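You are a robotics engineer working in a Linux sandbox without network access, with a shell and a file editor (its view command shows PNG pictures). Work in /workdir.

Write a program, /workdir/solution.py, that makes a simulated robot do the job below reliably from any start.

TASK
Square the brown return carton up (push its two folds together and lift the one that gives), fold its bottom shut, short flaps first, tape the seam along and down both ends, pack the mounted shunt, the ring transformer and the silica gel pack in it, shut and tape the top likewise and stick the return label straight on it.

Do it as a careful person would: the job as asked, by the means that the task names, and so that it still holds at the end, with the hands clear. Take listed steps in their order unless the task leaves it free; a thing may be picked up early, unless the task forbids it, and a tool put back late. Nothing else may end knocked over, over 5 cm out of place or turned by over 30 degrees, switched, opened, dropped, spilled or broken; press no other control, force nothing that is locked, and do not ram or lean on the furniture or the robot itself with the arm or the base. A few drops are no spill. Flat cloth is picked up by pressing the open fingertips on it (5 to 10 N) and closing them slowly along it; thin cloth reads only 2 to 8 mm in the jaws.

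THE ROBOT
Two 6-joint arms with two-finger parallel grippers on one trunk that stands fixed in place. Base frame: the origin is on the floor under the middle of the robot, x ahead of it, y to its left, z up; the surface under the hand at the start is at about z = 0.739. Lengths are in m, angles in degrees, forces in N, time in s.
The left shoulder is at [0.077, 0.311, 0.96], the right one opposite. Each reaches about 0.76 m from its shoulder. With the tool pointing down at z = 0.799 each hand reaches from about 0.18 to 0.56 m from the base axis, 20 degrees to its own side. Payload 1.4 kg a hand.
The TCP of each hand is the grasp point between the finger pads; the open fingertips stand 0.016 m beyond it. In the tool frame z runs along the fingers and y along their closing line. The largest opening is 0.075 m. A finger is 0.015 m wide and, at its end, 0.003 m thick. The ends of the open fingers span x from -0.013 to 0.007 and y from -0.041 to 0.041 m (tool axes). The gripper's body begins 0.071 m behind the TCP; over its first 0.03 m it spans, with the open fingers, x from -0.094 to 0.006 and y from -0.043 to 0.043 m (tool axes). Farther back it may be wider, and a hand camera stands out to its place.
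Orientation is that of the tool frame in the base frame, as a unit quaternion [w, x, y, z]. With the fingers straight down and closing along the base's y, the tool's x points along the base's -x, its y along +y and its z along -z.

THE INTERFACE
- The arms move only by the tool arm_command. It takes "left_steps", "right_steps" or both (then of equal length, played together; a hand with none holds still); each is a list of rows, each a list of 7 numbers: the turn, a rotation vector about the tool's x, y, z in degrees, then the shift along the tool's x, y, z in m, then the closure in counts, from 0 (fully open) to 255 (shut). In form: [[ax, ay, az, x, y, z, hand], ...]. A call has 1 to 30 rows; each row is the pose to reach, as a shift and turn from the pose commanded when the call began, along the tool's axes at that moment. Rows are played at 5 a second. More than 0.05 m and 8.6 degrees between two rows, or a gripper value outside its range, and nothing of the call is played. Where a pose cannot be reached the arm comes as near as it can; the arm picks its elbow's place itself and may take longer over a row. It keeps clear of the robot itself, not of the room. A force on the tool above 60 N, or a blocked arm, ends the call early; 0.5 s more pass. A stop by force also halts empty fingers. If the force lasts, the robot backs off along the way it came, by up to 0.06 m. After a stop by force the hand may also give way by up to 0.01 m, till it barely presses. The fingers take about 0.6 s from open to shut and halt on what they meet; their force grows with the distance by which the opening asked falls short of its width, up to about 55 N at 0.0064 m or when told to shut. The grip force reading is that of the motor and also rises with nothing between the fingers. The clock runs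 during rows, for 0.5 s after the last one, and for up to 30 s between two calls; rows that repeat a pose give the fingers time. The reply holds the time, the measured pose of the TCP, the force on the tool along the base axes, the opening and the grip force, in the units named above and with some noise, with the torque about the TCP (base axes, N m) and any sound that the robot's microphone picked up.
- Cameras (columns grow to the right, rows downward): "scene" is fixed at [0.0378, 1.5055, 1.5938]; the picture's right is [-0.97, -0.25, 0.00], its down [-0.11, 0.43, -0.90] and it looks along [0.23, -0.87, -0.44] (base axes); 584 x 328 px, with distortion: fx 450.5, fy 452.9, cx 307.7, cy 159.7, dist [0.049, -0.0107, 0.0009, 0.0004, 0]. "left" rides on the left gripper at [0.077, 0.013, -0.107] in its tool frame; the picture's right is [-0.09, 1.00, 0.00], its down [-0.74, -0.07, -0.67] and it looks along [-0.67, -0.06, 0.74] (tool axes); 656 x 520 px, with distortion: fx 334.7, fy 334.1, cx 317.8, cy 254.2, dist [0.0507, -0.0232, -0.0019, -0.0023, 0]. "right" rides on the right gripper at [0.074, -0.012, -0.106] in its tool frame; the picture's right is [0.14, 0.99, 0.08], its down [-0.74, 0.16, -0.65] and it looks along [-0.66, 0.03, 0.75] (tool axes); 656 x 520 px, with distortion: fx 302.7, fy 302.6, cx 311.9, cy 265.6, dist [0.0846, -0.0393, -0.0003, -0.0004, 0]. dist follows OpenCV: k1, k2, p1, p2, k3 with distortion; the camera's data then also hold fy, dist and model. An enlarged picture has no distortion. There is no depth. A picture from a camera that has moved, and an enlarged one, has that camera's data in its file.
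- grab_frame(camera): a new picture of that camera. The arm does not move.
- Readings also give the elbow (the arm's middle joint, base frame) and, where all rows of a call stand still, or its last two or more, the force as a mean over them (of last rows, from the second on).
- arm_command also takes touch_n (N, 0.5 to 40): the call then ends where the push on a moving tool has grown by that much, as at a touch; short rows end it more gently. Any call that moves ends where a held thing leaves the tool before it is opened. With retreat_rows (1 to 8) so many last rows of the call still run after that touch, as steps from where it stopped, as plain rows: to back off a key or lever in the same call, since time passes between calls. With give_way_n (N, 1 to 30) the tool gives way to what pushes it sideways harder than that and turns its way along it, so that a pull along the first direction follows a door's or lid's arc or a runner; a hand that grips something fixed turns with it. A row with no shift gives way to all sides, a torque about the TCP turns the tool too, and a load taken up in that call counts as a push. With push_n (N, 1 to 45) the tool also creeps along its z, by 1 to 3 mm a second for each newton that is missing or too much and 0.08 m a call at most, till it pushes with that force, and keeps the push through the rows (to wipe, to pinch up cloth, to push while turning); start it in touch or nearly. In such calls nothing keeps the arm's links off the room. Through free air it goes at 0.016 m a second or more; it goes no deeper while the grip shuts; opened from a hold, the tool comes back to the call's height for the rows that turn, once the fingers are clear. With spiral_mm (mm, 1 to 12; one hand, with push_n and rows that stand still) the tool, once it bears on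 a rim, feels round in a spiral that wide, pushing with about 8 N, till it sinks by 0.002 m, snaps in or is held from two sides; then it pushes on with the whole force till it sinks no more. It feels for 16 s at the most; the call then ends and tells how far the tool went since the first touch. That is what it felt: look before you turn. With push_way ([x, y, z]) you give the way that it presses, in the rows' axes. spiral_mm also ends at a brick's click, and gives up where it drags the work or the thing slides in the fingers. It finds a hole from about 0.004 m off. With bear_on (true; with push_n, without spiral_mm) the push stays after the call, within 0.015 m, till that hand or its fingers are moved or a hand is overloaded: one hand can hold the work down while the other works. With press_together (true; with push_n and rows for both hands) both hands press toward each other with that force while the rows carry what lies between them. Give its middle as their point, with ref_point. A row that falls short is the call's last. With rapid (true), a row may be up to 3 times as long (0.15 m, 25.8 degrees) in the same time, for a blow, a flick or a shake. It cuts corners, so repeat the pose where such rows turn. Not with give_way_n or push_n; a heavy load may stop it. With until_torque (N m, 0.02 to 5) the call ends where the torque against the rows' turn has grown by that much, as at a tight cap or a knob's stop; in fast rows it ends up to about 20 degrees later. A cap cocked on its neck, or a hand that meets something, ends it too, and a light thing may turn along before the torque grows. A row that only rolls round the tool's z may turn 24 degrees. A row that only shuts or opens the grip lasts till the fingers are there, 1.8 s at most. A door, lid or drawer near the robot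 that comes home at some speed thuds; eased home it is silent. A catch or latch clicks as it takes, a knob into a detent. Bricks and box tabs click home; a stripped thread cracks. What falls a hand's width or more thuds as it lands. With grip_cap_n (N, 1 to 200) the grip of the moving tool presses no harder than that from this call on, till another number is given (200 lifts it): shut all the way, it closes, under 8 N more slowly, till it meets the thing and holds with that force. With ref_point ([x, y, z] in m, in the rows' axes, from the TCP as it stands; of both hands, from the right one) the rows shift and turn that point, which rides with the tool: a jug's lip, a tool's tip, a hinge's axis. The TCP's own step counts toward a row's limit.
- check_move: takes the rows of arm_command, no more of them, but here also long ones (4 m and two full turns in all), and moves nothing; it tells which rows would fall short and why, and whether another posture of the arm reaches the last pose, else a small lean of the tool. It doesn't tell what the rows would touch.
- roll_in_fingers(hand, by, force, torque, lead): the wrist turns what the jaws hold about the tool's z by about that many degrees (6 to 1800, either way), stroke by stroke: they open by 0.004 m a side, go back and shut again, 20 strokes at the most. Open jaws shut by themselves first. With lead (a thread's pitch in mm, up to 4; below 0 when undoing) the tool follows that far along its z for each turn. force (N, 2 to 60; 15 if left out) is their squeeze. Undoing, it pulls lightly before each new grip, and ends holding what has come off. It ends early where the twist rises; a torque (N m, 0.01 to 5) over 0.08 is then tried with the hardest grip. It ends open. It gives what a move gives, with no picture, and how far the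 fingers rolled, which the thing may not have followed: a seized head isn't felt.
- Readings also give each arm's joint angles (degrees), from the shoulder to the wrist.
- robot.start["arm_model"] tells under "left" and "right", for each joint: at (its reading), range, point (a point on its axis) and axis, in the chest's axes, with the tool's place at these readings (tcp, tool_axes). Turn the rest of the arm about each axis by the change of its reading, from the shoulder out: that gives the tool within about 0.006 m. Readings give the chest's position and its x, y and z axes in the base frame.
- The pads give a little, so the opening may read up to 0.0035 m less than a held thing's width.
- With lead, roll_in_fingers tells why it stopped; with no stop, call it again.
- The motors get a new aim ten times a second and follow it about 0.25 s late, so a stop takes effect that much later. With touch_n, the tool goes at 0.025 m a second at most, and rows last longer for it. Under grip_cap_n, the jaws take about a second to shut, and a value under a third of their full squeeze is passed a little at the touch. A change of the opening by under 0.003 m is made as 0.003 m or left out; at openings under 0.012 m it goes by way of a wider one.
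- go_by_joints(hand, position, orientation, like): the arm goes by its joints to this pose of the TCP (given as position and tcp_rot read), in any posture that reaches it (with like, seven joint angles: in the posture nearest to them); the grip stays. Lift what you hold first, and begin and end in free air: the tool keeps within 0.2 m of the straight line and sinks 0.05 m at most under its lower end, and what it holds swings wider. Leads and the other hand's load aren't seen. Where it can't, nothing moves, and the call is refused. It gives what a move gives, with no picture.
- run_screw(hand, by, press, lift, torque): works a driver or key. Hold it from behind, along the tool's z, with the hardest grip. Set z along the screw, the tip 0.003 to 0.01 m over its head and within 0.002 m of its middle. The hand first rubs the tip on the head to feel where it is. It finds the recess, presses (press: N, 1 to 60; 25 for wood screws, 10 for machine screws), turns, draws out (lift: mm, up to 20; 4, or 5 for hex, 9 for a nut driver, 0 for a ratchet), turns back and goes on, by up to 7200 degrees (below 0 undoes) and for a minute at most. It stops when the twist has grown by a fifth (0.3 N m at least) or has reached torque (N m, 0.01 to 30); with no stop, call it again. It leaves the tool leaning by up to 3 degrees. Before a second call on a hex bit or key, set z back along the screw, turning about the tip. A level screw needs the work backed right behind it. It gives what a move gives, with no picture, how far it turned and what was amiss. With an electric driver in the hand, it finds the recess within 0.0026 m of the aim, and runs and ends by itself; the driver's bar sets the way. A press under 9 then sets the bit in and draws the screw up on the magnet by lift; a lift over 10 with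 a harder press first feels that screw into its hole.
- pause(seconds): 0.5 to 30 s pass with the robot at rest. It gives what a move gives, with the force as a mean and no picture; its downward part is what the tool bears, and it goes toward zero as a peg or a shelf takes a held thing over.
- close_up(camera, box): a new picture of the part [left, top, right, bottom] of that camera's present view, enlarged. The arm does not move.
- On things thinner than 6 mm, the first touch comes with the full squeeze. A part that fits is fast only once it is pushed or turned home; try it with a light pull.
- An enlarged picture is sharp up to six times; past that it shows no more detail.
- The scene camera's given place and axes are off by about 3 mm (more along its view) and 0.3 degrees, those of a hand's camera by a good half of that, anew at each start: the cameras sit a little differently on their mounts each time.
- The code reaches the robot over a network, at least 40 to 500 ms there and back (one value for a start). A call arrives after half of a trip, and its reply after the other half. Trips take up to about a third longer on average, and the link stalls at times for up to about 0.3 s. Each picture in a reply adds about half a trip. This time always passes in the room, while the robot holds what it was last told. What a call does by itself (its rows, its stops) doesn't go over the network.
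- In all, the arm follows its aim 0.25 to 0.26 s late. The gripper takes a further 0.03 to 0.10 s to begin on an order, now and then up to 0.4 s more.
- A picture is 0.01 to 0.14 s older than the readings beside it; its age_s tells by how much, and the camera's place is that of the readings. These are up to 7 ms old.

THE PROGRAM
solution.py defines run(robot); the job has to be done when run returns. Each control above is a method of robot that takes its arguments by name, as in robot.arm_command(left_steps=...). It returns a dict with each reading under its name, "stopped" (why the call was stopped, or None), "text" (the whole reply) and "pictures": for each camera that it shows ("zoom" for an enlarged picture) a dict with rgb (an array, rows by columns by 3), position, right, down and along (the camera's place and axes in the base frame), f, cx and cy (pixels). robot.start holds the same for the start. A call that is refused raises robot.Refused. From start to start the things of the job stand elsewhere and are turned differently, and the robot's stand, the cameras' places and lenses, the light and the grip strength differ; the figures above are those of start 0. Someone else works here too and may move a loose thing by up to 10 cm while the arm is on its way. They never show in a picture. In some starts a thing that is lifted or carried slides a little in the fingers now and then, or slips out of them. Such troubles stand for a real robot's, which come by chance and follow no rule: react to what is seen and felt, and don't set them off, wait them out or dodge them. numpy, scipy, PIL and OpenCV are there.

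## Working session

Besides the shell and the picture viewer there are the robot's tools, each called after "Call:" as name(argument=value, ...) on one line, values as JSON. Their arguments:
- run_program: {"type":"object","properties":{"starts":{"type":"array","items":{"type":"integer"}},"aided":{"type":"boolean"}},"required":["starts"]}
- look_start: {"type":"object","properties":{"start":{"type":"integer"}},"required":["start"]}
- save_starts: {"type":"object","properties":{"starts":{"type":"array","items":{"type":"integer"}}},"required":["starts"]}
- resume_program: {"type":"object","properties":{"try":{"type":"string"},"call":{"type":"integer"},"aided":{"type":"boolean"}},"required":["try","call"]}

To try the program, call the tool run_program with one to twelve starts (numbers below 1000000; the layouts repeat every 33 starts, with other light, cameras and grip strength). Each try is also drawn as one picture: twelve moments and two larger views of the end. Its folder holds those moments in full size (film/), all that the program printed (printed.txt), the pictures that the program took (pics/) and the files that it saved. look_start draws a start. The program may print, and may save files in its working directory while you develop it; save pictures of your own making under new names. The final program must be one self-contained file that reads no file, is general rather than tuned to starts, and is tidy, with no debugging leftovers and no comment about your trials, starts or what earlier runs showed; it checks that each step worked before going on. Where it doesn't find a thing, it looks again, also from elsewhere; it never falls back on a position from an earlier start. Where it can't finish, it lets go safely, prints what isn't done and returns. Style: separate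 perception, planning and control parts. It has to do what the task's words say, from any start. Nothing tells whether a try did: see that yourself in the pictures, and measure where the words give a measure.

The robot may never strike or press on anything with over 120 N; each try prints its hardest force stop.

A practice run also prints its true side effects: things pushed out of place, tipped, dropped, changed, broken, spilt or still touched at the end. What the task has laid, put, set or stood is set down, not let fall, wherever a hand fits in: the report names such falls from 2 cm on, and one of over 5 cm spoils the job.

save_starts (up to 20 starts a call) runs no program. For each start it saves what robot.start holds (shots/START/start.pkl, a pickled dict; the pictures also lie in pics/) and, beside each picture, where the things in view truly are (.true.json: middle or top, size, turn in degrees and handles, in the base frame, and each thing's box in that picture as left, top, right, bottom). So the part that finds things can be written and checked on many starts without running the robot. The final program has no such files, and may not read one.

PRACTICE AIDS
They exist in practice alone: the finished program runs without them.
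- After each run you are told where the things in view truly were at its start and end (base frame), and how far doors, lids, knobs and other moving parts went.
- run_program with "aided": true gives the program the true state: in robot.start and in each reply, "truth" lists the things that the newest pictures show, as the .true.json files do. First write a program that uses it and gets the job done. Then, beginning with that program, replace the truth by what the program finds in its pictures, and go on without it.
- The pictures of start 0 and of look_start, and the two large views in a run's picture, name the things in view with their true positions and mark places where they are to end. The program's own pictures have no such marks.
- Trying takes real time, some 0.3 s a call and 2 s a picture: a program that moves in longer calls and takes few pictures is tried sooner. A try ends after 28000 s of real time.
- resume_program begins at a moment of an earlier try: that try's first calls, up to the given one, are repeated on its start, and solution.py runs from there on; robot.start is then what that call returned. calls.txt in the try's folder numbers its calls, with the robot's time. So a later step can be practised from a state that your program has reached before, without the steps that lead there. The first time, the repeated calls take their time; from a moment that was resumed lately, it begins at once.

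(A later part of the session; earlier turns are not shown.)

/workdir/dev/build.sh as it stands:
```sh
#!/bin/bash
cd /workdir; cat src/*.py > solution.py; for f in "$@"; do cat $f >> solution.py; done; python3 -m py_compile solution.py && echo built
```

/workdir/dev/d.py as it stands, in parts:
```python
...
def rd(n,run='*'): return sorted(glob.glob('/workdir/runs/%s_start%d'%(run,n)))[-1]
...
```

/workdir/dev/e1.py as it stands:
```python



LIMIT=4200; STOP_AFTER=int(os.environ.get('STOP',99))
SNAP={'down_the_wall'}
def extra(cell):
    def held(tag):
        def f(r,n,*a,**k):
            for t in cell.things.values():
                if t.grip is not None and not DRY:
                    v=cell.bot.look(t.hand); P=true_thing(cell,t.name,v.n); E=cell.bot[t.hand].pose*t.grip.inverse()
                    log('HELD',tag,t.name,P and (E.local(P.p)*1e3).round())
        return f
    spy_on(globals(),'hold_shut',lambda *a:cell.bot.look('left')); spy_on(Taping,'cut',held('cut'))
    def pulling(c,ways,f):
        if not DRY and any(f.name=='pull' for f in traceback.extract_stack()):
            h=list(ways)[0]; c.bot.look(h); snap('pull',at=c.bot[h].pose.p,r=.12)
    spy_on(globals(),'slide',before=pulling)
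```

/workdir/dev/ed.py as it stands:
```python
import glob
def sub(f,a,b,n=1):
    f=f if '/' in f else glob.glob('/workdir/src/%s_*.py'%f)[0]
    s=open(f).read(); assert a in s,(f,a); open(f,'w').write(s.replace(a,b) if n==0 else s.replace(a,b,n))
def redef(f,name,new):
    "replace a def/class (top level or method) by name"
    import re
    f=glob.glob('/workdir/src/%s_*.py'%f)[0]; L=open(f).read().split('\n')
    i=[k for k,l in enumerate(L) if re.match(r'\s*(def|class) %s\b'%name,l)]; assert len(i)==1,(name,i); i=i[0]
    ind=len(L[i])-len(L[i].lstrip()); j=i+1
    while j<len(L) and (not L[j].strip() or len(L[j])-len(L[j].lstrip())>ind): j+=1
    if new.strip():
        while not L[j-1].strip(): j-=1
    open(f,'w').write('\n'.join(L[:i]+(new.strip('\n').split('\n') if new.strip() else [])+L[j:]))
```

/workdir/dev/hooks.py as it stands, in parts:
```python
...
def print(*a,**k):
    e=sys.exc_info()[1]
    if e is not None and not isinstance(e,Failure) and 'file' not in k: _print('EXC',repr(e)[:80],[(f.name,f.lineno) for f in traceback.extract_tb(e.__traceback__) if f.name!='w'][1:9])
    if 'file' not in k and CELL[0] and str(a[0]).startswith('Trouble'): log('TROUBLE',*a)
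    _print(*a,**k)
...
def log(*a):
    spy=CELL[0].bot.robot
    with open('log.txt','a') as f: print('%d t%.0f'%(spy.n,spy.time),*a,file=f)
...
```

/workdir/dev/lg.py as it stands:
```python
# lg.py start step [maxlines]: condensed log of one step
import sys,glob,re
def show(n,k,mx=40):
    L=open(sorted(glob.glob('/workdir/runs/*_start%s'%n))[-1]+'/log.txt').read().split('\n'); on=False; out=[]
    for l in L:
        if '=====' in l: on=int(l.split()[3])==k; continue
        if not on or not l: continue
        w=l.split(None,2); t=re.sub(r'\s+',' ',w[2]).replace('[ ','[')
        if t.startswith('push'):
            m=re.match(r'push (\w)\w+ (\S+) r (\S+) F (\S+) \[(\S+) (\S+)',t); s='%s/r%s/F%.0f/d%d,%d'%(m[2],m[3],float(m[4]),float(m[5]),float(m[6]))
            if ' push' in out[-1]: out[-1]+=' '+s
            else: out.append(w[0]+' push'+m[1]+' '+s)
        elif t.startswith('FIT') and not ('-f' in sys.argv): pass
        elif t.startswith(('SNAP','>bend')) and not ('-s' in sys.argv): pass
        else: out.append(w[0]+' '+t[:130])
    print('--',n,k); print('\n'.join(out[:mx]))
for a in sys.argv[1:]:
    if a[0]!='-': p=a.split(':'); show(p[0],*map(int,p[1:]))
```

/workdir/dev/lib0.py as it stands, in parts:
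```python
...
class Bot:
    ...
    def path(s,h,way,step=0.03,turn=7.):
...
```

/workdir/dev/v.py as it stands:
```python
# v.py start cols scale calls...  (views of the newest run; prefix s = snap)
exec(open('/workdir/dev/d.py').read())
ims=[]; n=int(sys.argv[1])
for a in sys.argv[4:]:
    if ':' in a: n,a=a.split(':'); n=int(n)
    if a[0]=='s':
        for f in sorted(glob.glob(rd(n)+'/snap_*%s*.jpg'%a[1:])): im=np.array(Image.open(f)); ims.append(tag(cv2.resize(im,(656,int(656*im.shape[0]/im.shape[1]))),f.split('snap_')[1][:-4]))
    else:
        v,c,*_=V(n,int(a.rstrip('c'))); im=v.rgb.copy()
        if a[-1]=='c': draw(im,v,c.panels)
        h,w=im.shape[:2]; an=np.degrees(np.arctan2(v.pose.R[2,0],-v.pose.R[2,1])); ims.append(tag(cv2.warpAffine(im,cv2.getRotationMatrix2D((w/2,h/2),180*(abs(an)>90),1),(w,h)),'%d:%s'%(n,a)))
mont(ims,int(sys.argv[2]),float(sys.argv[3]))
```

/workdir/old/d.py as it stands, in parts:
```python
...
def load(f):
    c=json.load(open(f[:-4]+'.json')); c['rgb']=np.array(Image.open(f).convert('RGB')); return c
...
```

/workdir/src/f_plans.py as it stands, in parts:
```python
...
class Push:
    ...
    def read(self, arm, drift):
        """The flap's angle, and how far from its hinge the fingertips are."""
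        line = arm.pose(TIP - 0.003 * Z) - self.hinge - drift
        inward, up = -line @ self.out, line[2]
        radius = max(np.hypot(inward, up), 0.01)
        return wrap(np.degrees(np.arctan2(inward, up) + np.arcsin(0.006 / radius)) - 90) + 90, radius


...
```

```bash
cd /workdir && for n in 0 14 24 3; do grep -h "crease\|plan_long" /tmp/dry/$n/log.txt; echo; done; cat runs/071_start146/ckpts.txt | cut -d' ' -f1,2 | tr '\n' ';'
```

```text
72 t200 PLAN crease the flap [  5. 107.  -0.] ['right']
141 t361 PLAN crease the flap [ 33. 109.   9.] ['left']
153 t398 PAIR plan_long_flap [ 53. 142.  17.] [ 20. 113.  14.] gap 76
168 t433 PLAN crease the flap [16. 98.  4.] ['left']
180 t472 PAIR plan_long_flap [ 21. 102.  12.] [ 25. 138.  25.] gap 62
477 t1214 PAIR plan_long_flap [ 51. 111.  13.] [18. 39. 14.] gap 76
494 t1254 PAIR plan_long_flap [33. 97. 12.] [ 35. 113.  20.] gap 54

91 t247 PLAN crease the flap [  6. 104.  -0.] ['right']
160 t408 PLAN crease the flap [ 32. 110.   9.] ['left']
172 t446 PAIR plan_long_flap [ 62. 139.  14.] [24. 67. 14.] gap 75
187 t484 PLAN crease the flap [20. 97.  4.] ['left']
200 t525 PAIR plan_long_flap [ 19. 100.  12.] [ 31. 140.  29.] gap 73
464 t1178 PAIR plan_long_flap [ 21. 106.  21.] [25. 31.  4.] gap 31
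482 t1224 PAIR plan_long_flap [22. 88. 12.] [ 37. 113.  20.] gap 54

61 t169 PLAN crease the flap [ 14. 111.  -0.] ['right']
131 t336 PLAN crease the flap [ 34. 109.   9.] ['left']
144 t376 PAIR plan_long_flap [ 27. 127.  13.] [17. 55. 14.] gap 51
159 t413 PLAN crease the flap [19. 98.  4.] ['left']
171 t452 PAIR plan_long_flap [19. 97. 13.] [ 38. 144.  30.] gap 49
447 t1128 PAIR plan_long_flap [ 38. 111.  18.] [28. 28.  4.] gap 69
464 t1170 PAIR plan_long_flap [19. 82. 14.] [ 42. 112.  25.] gap 34

61 t173 PLAN crease the flap [ 1. 99. -0.] ['right']
130 t335 PLAN crease the flap [ 32. 109.   9.] ['left']
142 t373 PAIR plan_long_flap [ 35. 134.  17.] [19. 63. 14.] gap 58
157 t407 PLAN crease the flap [ 18. 100.   4.] ['left']
169 t441 PAIR plan_long_flap [ 18. 100.  13.] [ 40. 145.  30.] gap 49
434 t1091 PAIR plan_long_flap [ 46. 112.  20.] [26. 23.  4.] gap 68
451 t1131 PAIR plan_long_flap [15. 78. 14.] [ 42. 112.  25.] gap 34

1 74;2 158;3 259;4 398;5 466;6 505;7 529;8 550;9 572;10 672;11 762;12 900;13 957;14 972;
```

```bash
cd /workdir && cat > dev/x.py <<'EOF'
STOP_AFTER=3
SNAP={'lead_by_flaps','bend'}
EOF
dev/build.sh dev/hooks.py dev/e1.py dev/x.py; sed -n 95,175p dev/hooks.py
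```

```text
built
    G=globals()
    def looked(v,n,bot,cam,box=None):
        v.n=n
        if not DRY: dump((slim(v),CELL[0].carton,true_carton(CELL[0],n),{k:true_thing(CELL[0],k,n) for k in BUILDS},{h:(bot[h].pose,bot[h].opening) for h in HANDS},CELL[0].things),'view_%04d.pkl'%n)
    spy_on(Control,'look',looked)
    def gauge(r,n,cell,*a):
        cell.gauge=Pose(); t=true_carton(cell)
        if t: cell.gauge=cell.carton.pose*t.pose.inverse()
        log('CAL',len(cell.bot.calibration.sightings),cerr(cell.carton,t))
    if not DRY: spy_on(Workcell,'calibrate',gauge)
    spy_on(Workcell,'lay_out',lambda r,n,c,d,h,l:log('DESK',d.p,heading(d.R[:,0]),h,'leaflet',l.p))
    spy_on(G,'find_flat_carton',lambda r,n,*a:log('FLAT',r and cerr(Carton(r),true_carton(CELL[0]))))
    spy_on(G,'fit_carton',lambda r,n,views,*a,**k:log('FIT',[v.n for v in views],'%.2f/%d'%(r[1].share,r[1].count),cerr(r[0],true_carton(CELL[0],views[0].n))))
    spy_on(Workcell,'see_carton',lambda r,n,c,*a,**k:log('CARTON',cs(c.carton)))
    def sighted(tag,name,s,views): log(tag,name,[v.n for v in views[-2:]],s and '%s %.0f m %.2f v %.2f s %.2f %s'%(s.pose.p[:2],heading(s.pose.R[:,0]),s.match,s.visible,s.scale,terr(CELL[0],name,s.pose,0)))
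    spy_on(G,'find_thing',lambda r,n,name,views,*a:name==FLAT or sighted('FIND',{PACKED_SHUNT:SHUNT,STUCK_LABEL:LABEL}.get(name,name),r,views))
    spy_on(G,'confirm_thing',lambda r,n,t,v:sighted('GLANCE',t.name,r,[v]))
    spy_on(G,'taped_share',lambda r,n,*a:log('TAPED',r))
    spy_on(Control,'grip',lambda r,n,b,h,v,*a:v==SHUT and r>.001 and log('GRIP',h,r))
    spy_on(G,'best_of',lambda r,n,p,what:log('PLAN',what,r[0].margins[0].round(),[x for x in r[1:] if isinstance(x,str)]))
    spy_on(G,'best_pair',lambda r,n,o,*a:log('PAIR',traceback.extract_stack()[-3].name,*[o[h].margins[r[h]].round() for h in HANDS],'gap %.0f'%(1e3*o['right'].gap)))
    spy_on(G,'plan_parking',lambda r,n,c,t,*a:log('PARK',t.name,r[1].p[:2],round(heading(r[1].R[:,0]))))
    def descent(r,n,c,h,pose,w):
        f=carton_floor(c); t=[t for t in c.things.values() if t.grip is not None][0]; P=pose*t.grip.inverse(); b=t.balls(); ce,ra=arm_balls(c.bot[h].model,c.bot[h].model.joints(r),gripper_balls(w))
        log('PACK',f.local(P.p)*1e3,'z',pose.R[:,2]@f.R,'tilt %.0f beside %.0f'%(np.degrees(np.arccos(min(1,P.R[2,2]))),1e3*min(1,(c.contents().distance(P(b[:,:3]))-b[:,3]).min())),'gaps',(1e3*(carton_walls(c).distance(ce)-ra).min(1)).round(),'m %.0f'%joint_margin(c.bot[h].model.joints(r)).min())
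    spy_on(G,'plan_descent',descent)
    spy_on(G,'plan_flat_place',lambda r,n,c:log('FLATPLACE',c.carton.pose.p[:2],round(heading(c.carton.pose.R[:,0])),r.pose.p[:2],round(heading(r.pose.R[:,0]))))
    if not DRY: spy_on(Push,'read',lambda r,n,p,arm,d:log(' push',arm.hand,'%.0f r %.0f F %.1f'%(r[0],r[1]*1e3,norm(arm.force)),np.round(np.multiply(d,1e3))))
    def rolled(r,n,t,*a,**k): arm=t.bot['right']; log(' roll',a[:3],(t.seam.local(arm.pose(arm.point))*1e3).round(),(arm.exerted()@t.seam.R).round(1))
    if not DRY: spy_on(Taping,'roll',rolled)
    def went(r,n,b,h,*a,**k):
        if any(f.name=='height_at' for f in traceback.extract_stack()): log(' pin',(CELL[0].carton.pose.local(b[h].pose(TIP))*1e3).round(1))
    spy_on(Control,'go',went); spy_on(G,'slide',lambda r,n,c,w,f:log(' slid',r*1e3,[(x[-2].p-x[1].p)*1e3 for x in w.values()]))
    for name in 'pick put pull drag_carton open_walls lead_by_flaps tip_over bend hold_shut steady set_down let_go press_label pinch approach'.split():
        spy_on(G,name,before=None if name in('pinch','approach') else lambda *a,name=name,**k:log('>'+name,*[x.name if isinstance(x,Thing) else x for x in a if isinstance(x,(str,Thing))]))
    for name in('up_the_wall','along_the_seam','down_the_wall','cut'): spy_on(Taping,name)
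def run(robot):
    spy=Spy(robot); first=0; t0=time.time(); cell=None; loose=False
    if robot.start['time']>1:
        q=np.concatenate([inverse(h,read_pose(robot.start,h).p,read_pose(robot.start,h).R) for h in HANDS]); import glob
        c=[(norm(np.array(l.split()[3:],float)-q)+abs(float(l.split()[2])-robot.start['time'])/50,f[:-9]+l.split()[0]+'.ckpt') for f in sorted(glob.glob('/workdir/runs/*/ckpts.txt')) for l in open(f)]
        if RESUME: c=[(9,RESUME['ckpt'])]
        cell,first,truth,spy.n,spy.scene=undump(min(c)[1],spy); spy.truth={**truth,**spy.truth}; cell.bot._take(robot.start); print('RESUME',min(c)); loose=min(c)[0]>.5
    CELL[0]=cell=cell or Workcell(spy); install(); extra(cell)
    try:
        if loose:
            for h,a in cell.bot.arms.items(): a.halt(read_pose(robot.start,h)); a.grip=closure(a.opening)
            RESUME.get('fix',lambda c:0)(cell); look_anew(cell)
        for k in range(first,min(len(STEPS),STOP_AFTER+1)):
            log('=====',k,STEPS[k][0])
            if not attempt(cell,*STEPS[k]):
                print('FAILED',k,STEPS[k][0]); attempt(cell,'let go',let_go)
                if k not in(6,7,8,12): break
            checkpoint(cell,k+1)
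        else: print('DONE')
    except (Exception,TimeLimit) as e:
        print('ERROR',repr(e),[(f.name,f.lineno) for f in traceback.extract_tb(e.__traceback__) if f.name!='w'][1:9])
    print('real %.0f cpu %.0f'%(time.time()-t0,time.process_time())); pickle.dump(spy.log,open('log.pkl','wb'))
def extra(cell): pass
```

Call:
resume_program(try="071_start132", call=226, aided=true)

```text
start 132: the program ran to its end; ended at 838 s after 93 calls; force stops 0; side effects: none; picture: runs/075_start132/film.png
truly, at the start (base frame, m): brown return carton middle [0.42, -0.001, 0.74], turned -33.0 degrees; mounted shunt middle [0.651, 0.199, 0.755], turned 91.0 degrees; brown return carton inside top [0.393, -0.042, 0.817], turned -33.0 degrees; ring transformer middle [0.551, 0.141, 0.758], turned -12.0 degrees; silica gel pack middle [0.438, 0.328, 0.753], turned 167.0 degrees; return label middle [0.482, -0.637, 0.814], turned -76.0 degrees; brown return carton left bottom flap middle [0.341, -0.057, 0.747], turned to 0.0 degrees (shut 90.0, open 0.0); brown return carton front bottom flap middle [0.368, -0.079, 0.74], turned to 0.0 degrees (shut 90.0, open 0.0); brown return carton left wall middle [0.391, 0.018, 0.747], turned to 2.0 degrees (shut 90.0, open 0.0); brown return carton back bottom flap middle [0.493, -0.162, 0.75], turned to 0.0 degrees (shut 90.0, open 0.0); brown return carton back wall middle [0.545, -0.083, 0.75], turned to 178.0 degrees (shut 90.0, open 0.0); brown return carton left top flap middle [0.44, 0.093, 0.747], turned to 0.0 degrees (shut 90.0, open 0.0); brown return carton front top flap middle [0.472, 0.077, 0.74], turned to 0.0 degrees (shut 90.0, open 0.0); brown return carton back top flap middle [0.597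, -0.005, 0.75], turned to 0.0 degrees (shut 90.0, open 0.0); brown return carton right top flap middle [0.624, -0.028, 0.743], turned to -0.0 degrees (shut 90.0, open 0.0); red tape gun middle [0.46, -0.397, 0.768], turned -5.0 degrees
truly, at the end (base frame, m): brown return carton middle [0.425, -0.104, 0.87], turned -29.0 degrees; mounted shunt middle [0.651, 0.199, 0.755], turned 91.0 degrees; ring transformer middle [0.543, 0.279, 0.758], turned 20.0 degrees; silica gel pack middle [0.438, 0.328, 0.753], turned 167.0 degrees; return label middle [0.482, -0.637, 0.814], turned -76.0 degrees; brown return carton left bottom flap middle [0.399, -0.004, 0.919], turned to 94.2 degrees (shut 90.0, open 0.0); brown return carton back bottom flap middle [0.49, 0.001, 0.949], turned to 52.8 degrees (shut 90.0, open 0.0); brown return carton front bottom flap middle [0.439, -0.077, 0.949], turned to 52.0 degrees (shut 90.0, open 0.0); brown return carton left wall middle [0.367, 0.016, 0.87], turned to 87.4 degrees (shut 90.0, open 0.0); brown return carton back wall middle [0.504, 0.028, 0.87], turned to 92.6 degrees (shut 90.0, open 0.0); brown return carton right bottom flap middle [0.53, -0.072, 0.92], turned to 93.0 degrees (shut 90.0, open 0.0); brown return carton left top flap middle [0.367, 0.016, 0.78], turned to 0.0 degrees (shut 90.0, open 0.0); brown return carton back top flap middle [0.504, 0.028, 0.776], turned to 0.2 degrees (shut 90.0, open 0.0); brown return carton right wall middle [0.563, -0.091, 0.87], turned to 87.4 degrees (shut 90.0, open 0.0); brown return carton front top flap middle [0.425, -0.104, 0.776], turned to 0.1 degrees (shut 90.0, open 0.0)
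truly, parts that move: brown return carton left bottom flap turns from 90 (shut) to 0 (open) degrees: 0 at the start, 0 to 157.5 on the way, 94.2 at the end; brown return carton front bottom flap turns from 90 (shut) to 0 (open) degrees: 0 at the start, -2.8 to 90.4 on the way, 52 at the end; brown return carton left wall turns from 90 (shut) to 0 (open) degrees: 2 at the start, 2 to 135 on the way, 87.4 at the end; brown return carton back bottom flap turns from 90 (shut) to 0 (open) degrees: 0 at the start, -4.8 to 90.4 on the way, 52.8 at the end; brown return carton back wall turns from 90 (shut) to 0 (open) degrees: 178 at the start, 45 to 178 on the way, 92.6 at the end; brown return carton left top flap turns from 90 (shut) to 0 (open) degrees: 0 at the start, 0 to 0 on the way, 0 at the end; brown return carton front top flap turns from 90 (shut) to 0 (open) degrees: 0 at the start, 0 to 1.4 on the way, 0.1 at the end; brown return carton back top flap turns from 90 (shut) to 0 (open) degrees: 0 at the start, 0 to 0.2 on the way, 0.2 at the end
RESUME (np.float64(0.09620239774393695), '/workdir/runs/071_start132/3.ckpt')
DONE
real 221 cpu 14
```

```bash
cd /workdir && python3 dev/lg.py 132:3:70; python3 dev/lg.py 144:6:60 142:4:50 146:9:40
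```

```text
-- 132 3
226 PLAN turn the carton [15. 95. 46.] ['left']
226 >lead_by_flaps
232 GRIP left 0.0027
241 CARTON [0.464 -0.041 0.869] yaw -28 up 0 op 89 fl [0 94 0 95 0 0 0 0]
242 PLAN crease the flap [31. 112. 9.] ['left']
242 >lead_by_flaps
248 GRIP left 0.0027
257 CARTON [0.462 -0.042 0.869] yaw -28 up 0 op 88 fl [0 95 20 96 0 0 0 0]
258 PAIR plan_long_flap [27. 125. 18.] [21. 113. 14.] gap 73
266 pushl 34/r54/F5/d-2,0 54/r54/F6/d-2,0 72/r50/F6/d-1,0 84/r46/F6/d0,0 86/r46/F6/d0,0 86/r46/F7/d0,0
280 CARTON [0.466 -0.042 0.869] yaw -29 up 0 op 88 fl [0 94 55 94 0 0 0 0]
280 PLAN crease the flap [15. 102. 6.] ['left']
280 >lead_by_flaps
287 GRIP left 0.0027
296 CARTON [0.468 -0.037 0.869] yaw -28 up 0 op 87 fl [20 96 57 93 0 0 0 0]
297 PAIR plan_long_flap [20. 96. 13.] [50. 149. 27.] gap 73
306 pushr 38/r55/F5/d-2,-1 54/r53/F6/d0,-1 69/r49/F6/d0,0 86/r46/F6/d1,1
318 CARTON [0.467 -0.041 0.869] yaw -28 up 0 op 88 fl [54 97 52 95 0 0 0 0]
-- 144 6
413 >pick mounted shunt
416 GLANCE mounted shunt [416] [0.478 0.354] -163 m 0.89 v 1.00 s 1.00 ERR [-1. 2.] -0.8
421 GRIP left 0.0352
422 PACK [-15. 48.919 16.275] z [-0.174 0.401 -0.9 ] tilt 24 beside 1000 gaps [71. 24. 23. 20. 15. 10. 5.] m 37
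423 NOTE heard thud
423 STOP stopped in row 22 (left hand): the held thing left the tool; the commanded pose is now the measured one
423 TROUBLE Trouble while trying to pack the mounted shunt: a move was stopped: stopped in row 22 (left hand): the held thing left the
423 >let_go
433 CARTON [0.432 0.027 0.787] yaw 53 up 1 op 89 fl [90 90 90 90 0 0 0 0]
435 FIND mounted shunt [435] None
438 FIND mounted shunt [438] None
440 FIND mounted shunt [440] None
442 FIND mounted shunt [442] None
442 FIND mounted shunt [] None
444 FIND mounted shunt [444] None
444 FIND mounted shunt [444] None
446 FIND mounted shunt [446] None
446 FIND mounted shunt [444, 446] None
448 FIND mounted shunt [448] None
448 FIND mounted shunt [446, 448] None
450 FIND mounted shunt [450] None
450 FIND mounted shunt [448, 450] None
452 FIND mounted shunt [452] [0.476 -0.02 ] 58 m 0.68 v 1.00 s 1.01 ERR [5. -11.] 0.7
452 >pull mounted shunt
452 PLAN reach the mounted shunt [27. -11. 29.] []
454 NOTE the left wrist leant on something, up to 4 N 
455 NOTE the left wrist leant on something, up to 6 N 
456 NOTE the left wrist leant on something, up to 5 N 
457 NOTE the left wrist leant on something, up to 5 N 
458 NOTE the left wrist leant on something, up to 29 N 
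459 NOTE the left wrist leant on something, up to 27 N 
459 STOP stopped in row 2 (left hand): the arm was blocked (hand on something outside); the commanded pose is now the measured one
459 FAIL go a move was stopped: stopped in row 2 (left hand): the arm was blocked (hand on something outside); the commanded pose is n
459 FAIL pull a move was stopped: stopped in row 2 (left hand): the arm was blocked (hand on something outside); the commanded pose is
459 TROUBLE Trouble while trying to pack the mounted shunt: a move was stopped: stopped in row 2 (left hand): the arm was blocked (han
459 >let_go
460 NOTE the left wrist leant on something, up to 8 N 
461 NOTE the left wrist leant on something, up to 6 N 
462 NOTE the left wrist leant on something, up to 11 N 
463 NOTE the left wrist leant on something, up to 5 N 
469 CARTON [0.448 0.009 0.787] yaw 49 up 1 op 88 fl [90 90 90 90 0 0 0 0]
472 FIND mounted shunt [472] None
474 FIND mounted shunt [474] None
476 FIND mounted shunt [476] None
478 FIND mounted shunt [478] None
478 FIND mounted shunt [] None
480 FIND mounted shunt [480] None
480 FIND mounted shunt [480] None
482 FIND mounted shunt [482] None
482 FIND mounted shunt [480, 482] None
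484 FIND mounted shunt [484] None
484 FIND mounted shunt [482, 484] None
486 FIND mounted shunt [486] None
486 FIND mounted shunt [484, 486] None
488 FIND mounted shunt [488] [0.481 -0.029] 54 m 0.71 v 1.00 s 0.98 ERR [3. -5.] -0.4
488 PLAN turn the carton [29. 120. 42.] ['right']
488 >lead_by_flaps
495 GRIP right 0.0024
504 CARTON [0.422 0.031 0.787] yaw 54 up 1 op 87 fl [90 90 90 90 0 0 0 0]
504 >pull mounted shunt
-- 142 4
285 >pick tape gun
288 GLANCE tape gun [288] [0.311 -0.285] -71 m 0.75 v 0.81 s 1.00 ERR [-1. -0.] 1.1
293 GRIP right 0.0218
295 >hold_shut
295 PLAN hold the flaps down [29. 115. inf] []
305 roll (-0.143, -0.057, 0) [-144. 3. -59.] [0.3 -0.3 1.1]
306 roll (-0.125, -0.057, 0) [-120. 2. -58.] [4.6 -1.2 -1.2]
307 roll (-0.125, -0.057, 0) [-122. 2. -58.] [4.8 -0.9 -1. ]
308 roll (-0.125, -0.057, 0) [-120. 2. -58.] [6.1 -0.2 1.1]
309 roll (-0.125, -0.057, 0) [-119. 2. -58.] [7.2 -0.4 2.2]
310 NOTE heard rip
311 NOTE heard rip
311 roll (-0.125, -0.014, 0) [-115. 2. -13.] [8.2 -1.6 1.2]
312 roll (-0.126, -0.014, 0) [-126. 1. -6.] [0.7 -2.5 -1. ]
313 roll (-0.132, 0.018, 0) [-129. 2. 18.] [0.2 -0.2 1.1]
314 roll (-0.1, 0.016, 0) [-102. -2. 18.] [-0.1 -0.4 -0.5]
315 NOTE heard rip
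315 roll (-0.1, 0.011, 0) [-102. -3. 15.] [-0.5 0. -6.3]
316 NOTE heard rip
316 roll (-0.04, 0.011, 0) [-54. -2. 15.] [0.7 -0.2 -6.2]
316 PAIR plan_steady [12. 102. 11.] [23. 44. inf] gap 13
320 NOTE heard rip, rip, rip, rip, rip, rip
322 roll (0.06, 0.011, 20) [60. -1. 16.] [0.9 -0.6 -6.6]
323 NOTE heard rip
323 roll (0.096, 0.011, 20) [95. 3. 15.] [-0.1 -1.8 -7.5]
323 >steady
330 roll (0.096, 0.012, 20) [98. -0. 15.] [-1. -2.4 -3.1]
331 roll (0.11, 0.022, 48) [111. -0. 22.] [-1. -1.1 -0.7]
332 roll (0.136, 0.018, 48) [138. -2. 20.] [0.2 0.2 0.7]
334 roll (0.132, -0.016, 48) [132. -2. -14.] [-0.5 -0.4 -0.2]
335 NOTE heard rip
335 roll (0.125, -0.016, 48) [120. 2. -11.] [-4.3 0.3 -0.1]
336 NOTE heard rip
336 roll (0.125, -0.057, 48) [121. 2. -55.] [-3.7 2.2 1.4]
338 NOTE heard snap
338 roll (0.125, -0.057, 41) [120. 2. -54.] [-6.7 -1.6 -1.8]
339 roll (0.125, -0.057, 36) [129. -0. -57.] [-1.5 -1.5 -1.5]
340 roll (0.15, -0.05, 40) [147. 5. -55.] [0.2 0.3 0.9]
341 HELD cut tape gun [6. -6. 5.]
343 PARK tape gun [0.313 -0.287] 154
343 >put tape gun
345 >set_down tape gun
353 CARTON [0.463 -0.05 0.87 ] yaw -28 up 0 op 89 fl [38 78 54 75 0 0 0 0]
353 TAPED 1.0
353 TAPED 1.0
353 TAPED None
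355 TAPED 1.0
355 TROUBLE Trouble while trying to tape the bottom: the tape does not cover the seam.
355 >let_go
360 CARTON [0.466 -0.05 0.87 ] yaw -28 up 0 op 88 fl [38 72 48 72 0 0 0 0]
-- 146 9
572 PAIR plan_turn [-4. 114. 44.] [27. 95. 6.] gap 5
572 >lead_by_flaps
578 GRIP left 0.0027
580 NOTE right hand out of reach, approached as far as the arm can row 24 (row 24: the arm would meet the other arm; short by 0.004 m 
580 FAIL approach the right arm fell short
580 FAIL pinch the right arm fell short
580 FAIL lead_by_flaps the right arm fell short
580 TROUBLE Trouble while trying to fold the short top flaps: the right arm fell short.
580 >let_go
592 CARTON [0.427 0.033 0.795] yaw -128 up 1 op 87 fl [90 90 90 90 0 0 0 0]
592 PAIR plan_turn [9. 110. 42.] [28. 119. 20.] gap 28
592 >lead_by_flaps
597 GRIP left 0.0027
603 GRIP right 0.0025
614 CARTON [0.43 -0.001 0.795] yaw -90 up 1 op 87 fl [90 90 90 90 0 0 0 0]
614 PAIR plan_short_flap [25. 52. 10.] [44. 130. 13.] gap 30
619 GRIP right 0.0027
623 pushl 19/r66/F4/d0,1 41/r64/F4/d0,1 58/r62/F4/d0,1 76/r60/F4/d0,1 94/r57/F4/d0,0 114/r54/F4/d0,-1 134/r61/F3/d1,-2 152/r59/F3/d1,-2 162/r59/F3/d1,-2
640 CARTON [0.433 -0.001 0.795] yaw -90 up 1 op 87 fl [90 90 90 90 0 0 0 97]
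640 PAIR plan_short_flap [35. 146. 47.] [29. 52. 12.] gap 33
645 GRIP left 0.0027
649 pushr 19/r64/F4/d0,-1 40/r64/F4/d0,-1 59/r63/F4/d0,-1 75/r62/F4/d0,0 91/r60/F4/d0,0 109/r56/F4/d1,1 128/r62/F4/d1,2 145/r61/F4/d2,2 150/r64/F4/d2,2 151/r63/F5/d2,3 151/r64/F6/d2,3 152/r63/F7/d2,3 152/r63/F8/d2,3 153/r63/F9/d3,3
671 CARTON [0.432 -0.002 0.795] yaw -91 up 1 op 88 fl [90 90 90 90 0 94 0 97]
```

```bash
cd /workdir && sed -n '/^BUILDS/,/^class Thing/p' src/b_models.py; ls runs/071_start144 | grep -v "view_\|ckpt" | head -20; sed -n 1,40p dev/d.py | cut -c1-220; grep -n "^42[0-4] " runs/071_start144/calls.txt | cut -c1-300
```

```text
BUILDS = {
    SHUNT: Build('left', [([-.0625, -.018, 0], [.0625, .018, .031])], [[x, 0, .016, .019] for x in np.linspace(-.048, .048, 5)],
                 2.0, [0, 0, .006], .036, 40),
    RING: Build('left', [([-.028, -.028, 0], [.028, .028, .037]), ([-.019, .024, 0], [.019, .044, .037])],
                ring_of_balls(0, 0, .018, .01, .02) + [[0, .028, .018, .02]], 1.5, [0, 0, .011], .056, 30, (50, 70, 90, 110, 130)),
    SILICA: Build('left', [([-.0425, -.026, 0], [.0425, .026, .028])],
                  [[x, y, .014, .016] for x in (-.028, 0, .028) for y in (-.012, .012)], 0.5, [0, 0, .009], .052, 6,
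                  shifts=(0, -.02, .02)),
    GUN: Build('right', [([-.154, -.029, -.022], [-.02, -.006, .022]), ([-.02, -.046, -.029], [.088, .062, .029]),
                         ([.088, -.063, -.029], [.154, -.02, .027])],
               [[x, -.0175, 0, .024] for x in (-.135, -.1, -.065, -.03)] + ring_of_balls(.034, .008, 0, .028, .031)
               + [[.105, -.04, 0, .027], [.135, -.045, 0, .027]], 4.2, [-.05, -.0175, -.0115], .022),
    LABEL: Build('right', [([-.06, -.04, -.075], [.06, .085, 0]), ([-.038, -.057, -.004], [.038, -.04, 0])],
                 [[x, y, -.03, .027] for x in (-.037, 0, .037) for y in (-.025, .02, .062)])}


class Thing:
calls.txt
film
film.png
log.pkl
log.txt
pics
printed.txt
snap_0337_down_the_wall.jpg
snap_0513_pull.jpg
snap_0939_down_the_wall.jpg
solution.py
import sys,glob,json,pickle,time
from PIL import Image
exec(''.join(open(f).read() for f in sorted(glob.glob('/workdir/src/*.py'))))
exec(open('/workdir/dev/hooks.py').read())
def loadpic(f):
    c=json.load(open(f[:-4]+'.json')); c['rgb']=np.array(Image.open(f).convert('RGB')); return c
def save(im,f='/workdir/dev/m.png'): Image.fromarray(im).save(f)
def truth(n):
    T={}
    for f in glob.glob(f'/workdir/shots/{n}/pics/*.true.json'):
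        d=json.load(open(f)); d=d.get('things',d) if isinstance(d,dict) else d
        for t in d: T[t['name'].replace('brown return carton ','')]=t
    return T
def mont(ims,cols,sc=1):
    ims=[cv2.resize(i,None,fx=sc,fy=sc,interpolation=cv2.INTER_AREA if sc<1 else cv2.INTER_CUBIC) for i in ims]
    h=max(i.shape[0] for i in ims);w=max(i.shape[1] for i in ims); M=np.zeros((-(-len(ims)//cols)*h,cols*w,3),np.uint8)
    for k,i in enumerate(ims): r,c=divmod(k,cols); M[r*h:r*h+i.shape[0],c*w:c*w+i.shape[1]]=i
    save(M)
def start_views(n):
    class R: start=pickle.load(open(f'/workdir/shots/{n}/start.pkl','rb'))
    b=Control(R); return b,{c:b.view(c,R.start['pictures'][c]) for c in('scene','left','right')}
def rd(n,run='*'): return sorted(glob.glob('/workdir/runs/%s_start%d'%(run,n)))[-1]
def V(n,k,run='*'):
    "view, believed carton, true carton, true things, arms, things"
    d=undump(sorted(glob.glob('/workdir/runs/%s_start%d/view_%04d.pkl'%(run,n,k)))[-1]); return (fat(d[0]),*d[1:])
def draw(im,v,boxes,col=(0,255,0)):
    for c in boxes.corners():
        if v.depth(c).min()>.02:
            p=v.project(c).astype(int)
            for i,j in itertools.combinations(range(8),2):
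                if bin(i^j).count('1')==1 and (i&1 or boxes.H[:,2].max()>.003): cv2.line(im,tuple(map(int,p[i])),tuple(map(int,p[j])),col,1)
    return im
def tag(im,t): im=np.ascontiguousarray(im); cv2.putText(im,str(t),(4,30),0,1,(255,255,0),2); return im
def calls(n,a,b,run='*'):
    for k,st,kw,o in [(l[0],l[2],l[3],l[4]) for l in pickle.load(open(rd(n,run)+'/log.pkl','rb')) if a<=l[0]<=b and 'left_position' in l[4]]:
        print(k,[s for s in st if s not in('_play','move','go','<lambda>')][-1],*['%s %s F%s w%.0f'%(h[0].upper() if h+'_steps' in kw else h[0],(np.array(o[h+'_position'])*1e3).round().astype(int),np.round(o[h+'_force'])
def tolds(n,run='*'):
    "call -> (told poses, reply)"
    T={}; out={}
    for k,f,st,kw,o in pickle.load(open(rd(n,run)+'/log.pkl','rb')):
420:420 1026.2 s arm_command
421:421 1028.6 s arm_command
422:422 1031.3 s arm_command
423:423 1037.3 s arm_command
424:424 1039.1 s pause
```

```bash
cd /workdir && grep -h "STOP\|thud" runs/06[78]_*/log.txt runs/07[123]_*/log.txt -H | cut -c1-170
```

```text
runs/067_start37/log.txt:690 t1419 STOP stopped in row 8 (left hand): the held thing left the tool; the commanded pose is now the measured one
runs/067_start37/log.txt:954 t1951 NOTE heard thud
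runs/067_start37/log.txt:1114 t2280 NOTE heard thud
runs/067_start37/log.txt:1129 t2311 NOTE heard thud
runs/067_start57/log.txt:1003 t2085 NOTE heard thud
runs/068_start71/log.txt:595 t1309 STOP stopped in row 11 (left hand): the held thing left the tool; the commanded pose is now the measured one
runs/068_start75/log.txt:545 t1163 NOTE heard thud
runs/068_start87/log.txt:518 t1124 NOTE heard thud
runs/068_start90/log.txt:574 t1494 STOP stopped in row 2 (left hand): the arm was blocked (forearm on something outside); the commanded pose is now the measured one
runs/068_start90/log.txt:601 t1561 STOP stopped in row 2 (left hand): the arm was blocked (forearm on something outside); the commanded pose is now the measured one
runs/068_start90/log.txt:628 t1626 STOP stopped in row 2 (left hand): the arm was blocked (forearm on something outside); the commanded pose is now the measured one
runs/068_start90/log.txt:655 t1696 STOP stopped in row 2 (left hand): the arm was blocked (forearm on something outside); the commanded pose is now the measured one
runs/068_start90/log.txt:682 t1761 STOP stopped in row 2 (left hand): the arm was blocked (forearm on something outside); the commanded pose is now the measured one
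runs/068_start92/log.txt:503 t1203 STOP stopped in row 2 (left hand): the arm was blocked (forearm on something outside); the commanded pose is now the measured one
runs/071_start139/log.txt:819 t1804 STOP stopped in row 8 (right hand): the held thing left the tool; the commanded pose is now the measured one
runs/071_start144/log.txt:423 t1037 NOTE heard thud
runs/071_start144/log.txt:423 t1037 STOP stopped in row 22 (left hand): the held thing left the tool; the commanded pose is now the measured one
runs/071_start144/log.txt:459 t1120 STOP stopped in row 2 (left hand): the arm was blocked (hand on something outside); the commanded pose is now the measured one
runs/071_start145/log.txt:73 t192 STOP stopped in row 7 (right hand): the held thing left the tool; the commanded pose is now the measured one
runs/071_start146/log.txt:816 t1788 STOP stopped in row 30 (right hand): the held thing left the tool; the commanded pose is now the measured one
runs/073_start90/log.txt:149 t410 STOP stopped in row 3 (left hand): the held thing left the tool; the commanded pose is now the measured one
```

```bash
cd /workdir && cat > /tmp/t.py <<'EOF'
import sys; sys.path.insert(0,'/workdir/dev')
exec(open('/workdir/dev/d.py').read())
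for n,run,k in [(37,'067',690),(71,'068',595),(139,'071',819),(144,'071',423),(145,'071',73),(146,'071',816),(90,'073',149)]:
    L=pickle.load(open(rd(n,run)+'/log.pkl','rb'))
    print('--',n)
    for c,f,st,kw,o in L:
        if k-2<=c<=k+1 and 'left_position' in o:
            h='left' if 'left_steps' in kw else 'right' if 'right_steps' in kw else h
            print(c,f,[s for s in st if s not in('_play','move','go','<lambda>')][-2:],len(kw.get(h+'_steps',[])),o[h+'_position'],o[h+'_grip_width'],o[h+'_grip_force'],o[h+'_force'],o.get('heard'),(o['stopped'] or '')[:18])
EOF
python3 /tmp/t.py; python3 dev/v.py 144 3 0.75 416 428 435 438 440 452
```

```text
-- 37
688 arm_command ['pick', 'settle'] 2 [0.6469, 0.2112, 0.7753] 0.075 0.0 [-0.1, -0.8, 0.9] None 
689 arm_command ['pick', 'grip'] 3 [0.647, 0.2108, 0.7755] 0.0616 7.5 [1.0, -0.4, 1.3] None 
690 arm_command ['make_ready', 'pick'] 9 [0.646, 0.2122, 0.8382] 0.0362 0.0 [0.2, -0.1, -0.2] None stopped in row 8 (
691 pause ['let_go', 'pause'] 0 [0.6459, 0.2123, 0.838] 0.0143 0.1 [-1.5, 1.1, 0.2] None 
-- 71
593 arm_command ['pick', 'grip'] 3 [0.5932, 0.2406, 0.7638] 0.0508 3.6 [-2.5, 1.0, 1.6] None 
594 arm_command ['fetch', 'pick'] 9 [0.5935, 0.242, 0.8282] 0.0508 4.0 [0.0, 0.1, -3.8] None 
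595 arm_command ['take_posture', 'follow'] 24 [0.6012, 0.2104, 0.9602] 0.0234 0.1 [0.1, 0.9, 0.2] None stopped in row 11 
596 pause ['let_go', 'pause'] 0 [0.6011, 0.2102, 0.9601] 0.0 4.7 [-1.0, 0.9, -1.3] None 
-- 139
817 arm_command ['pick', 'settle'] 2 [0.279, -0.2398, 0.779] 0.0566 0.0 [-3.6, 0.7, 2.2] None 
818 arm_command ['pick', 'grip'] 3 [0.282, -0.2394, 0.7794] 0.0221 50.9 [-1.9, 1.1, 2.1] None 
819 arm_command ['fetch', 'pick'] 8 [0.2837, -0.2411, 0.8539] 0.0 35.9 [0.3, -0.5, -1.3] None stopped in row 8 (
820 pause ['let_go', 'pause'] 0 [0.2837, -0.2411, 0.8538] 0.0 36.4 [0.1, 0.4, -0.9] None 
-- 144
421 arm_command ['pick', 'grip'] 3 [0.4798, 0.3551, 0.7586] 0.0352 41.4 [-3.4, -0.7, 1.5] None 
422 arm_command ['fetch', 'pick'] 9 [0.4794, 0.3548, 0.8197] 0.0352 41.3 [0.1, 0.5, -4.9] None 
423 arm_command ['take_posture', 'follow'] 24 [0.4702, 0.0421, 0.9951] 0.0 21.5 [-0.8, 0.2, -0.4] thud stopped in row 22 
424 pause ['let_go', 'pause'] 0 [0.4702, 0.0421, 0.9951] 0.0 21.7 [0.8, 0.2, -0.6] None 
-- 145
71 arm_command ['make_ready', 'pick'] 9 [0.4486, -0.2967, 0.7673] 0.0566 0.0 [-1.0, -0.6, 1.9] None 
72 arm_command ['pick', 'grip'] 3 [0.4481, -0.2967, 0.7668] 0.0218 52.4 [-1.2, -0.4, 1.9] None 
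73 arm_command ['make_ready', 'pick'] 9 [0.4603, -0.2971, 0.8319] 0.0 39.7 [-0.7, 0.1, 0.7] None stopped in row 7 (
74 pause ['let_go', 'pause'] 0 [0.4602, -0.2971, 0.8319] 0.0 40.0 [-0.8, -0.4, -0.2] None 
-- 146
814 arm_command ['tape_seam', 'lift_off'] 11 [0.5003, -0.0319, 0.8947] 0.0 40.9 [-0.7, 0.6, -1.7] None 
815 arm_command ['take_posture', 'follow'] 19 [0.2734, 0.3795, 1.034] 0.0 41.4 [3.7, 0.2, 2.1] None 
816 arm_command ['take_posture', 'follow'] 30 [0.3733, -0.3579, 0.8449] 0.0 41.8 [-1.0, 0.4, 0.3] None stopped in row 30 
817 pause ['let_go', 'pause'] 0 [0.3733, -0.3579, 0.8449] 0.0 41.9 [-0.6, 0.3, 0.8] None 
-- 90
148 arm_command ['make_ready', 'pick'] 9 [0.3802, 0.4772, 0.7634] 0.0734 0.0 [-0.5, 0.2, 3.3] None 
149 arm_command ['pick', 'grip'] 3 [0.3895, 0.4747, 0.7721] 0.0209 32.2 [-1.5, 0.7, 1.0] None stopped in row 3 (
150 pause ['let_go', 'pause'] 0 [0.3895, 0.4747, 0.7721] 0.0209 32.0 [-1.2, -0.3, 1.1] None Traceback (most recent call last):
  File "/workdir/dev/v.py", line 9, in <module>
    v,c,*_=V(n,int(a.rstrip('c'))); im=v.rgb.copy()
           ~^^^^^^^^^^^^^^^^^^^^^^
  File "<string>", line 25, in V
IndexError: list index out of range
```

View /workdir/dev/m.png

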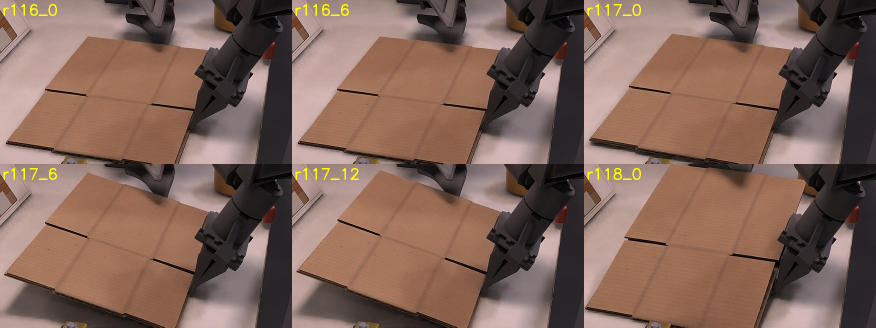

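```bash
cd /workdir && ls runs/071_start144 | grep "view_04[1-5]" | tr '\n' ' '; python3 dev/v.py 144 3 0.7 416 433 435 438 440 452
```

```text
view_0410.pkl view_0412.pkl view_0416.pkl view_0430.pkl view_0433.pkl view_0435.pkl view_0438.pkl view_0440.pkl view_0442.pkl view_0444.pkl view_0446.pkl view_0448.pkl view_0450.pkl view_0452.pkl 
```

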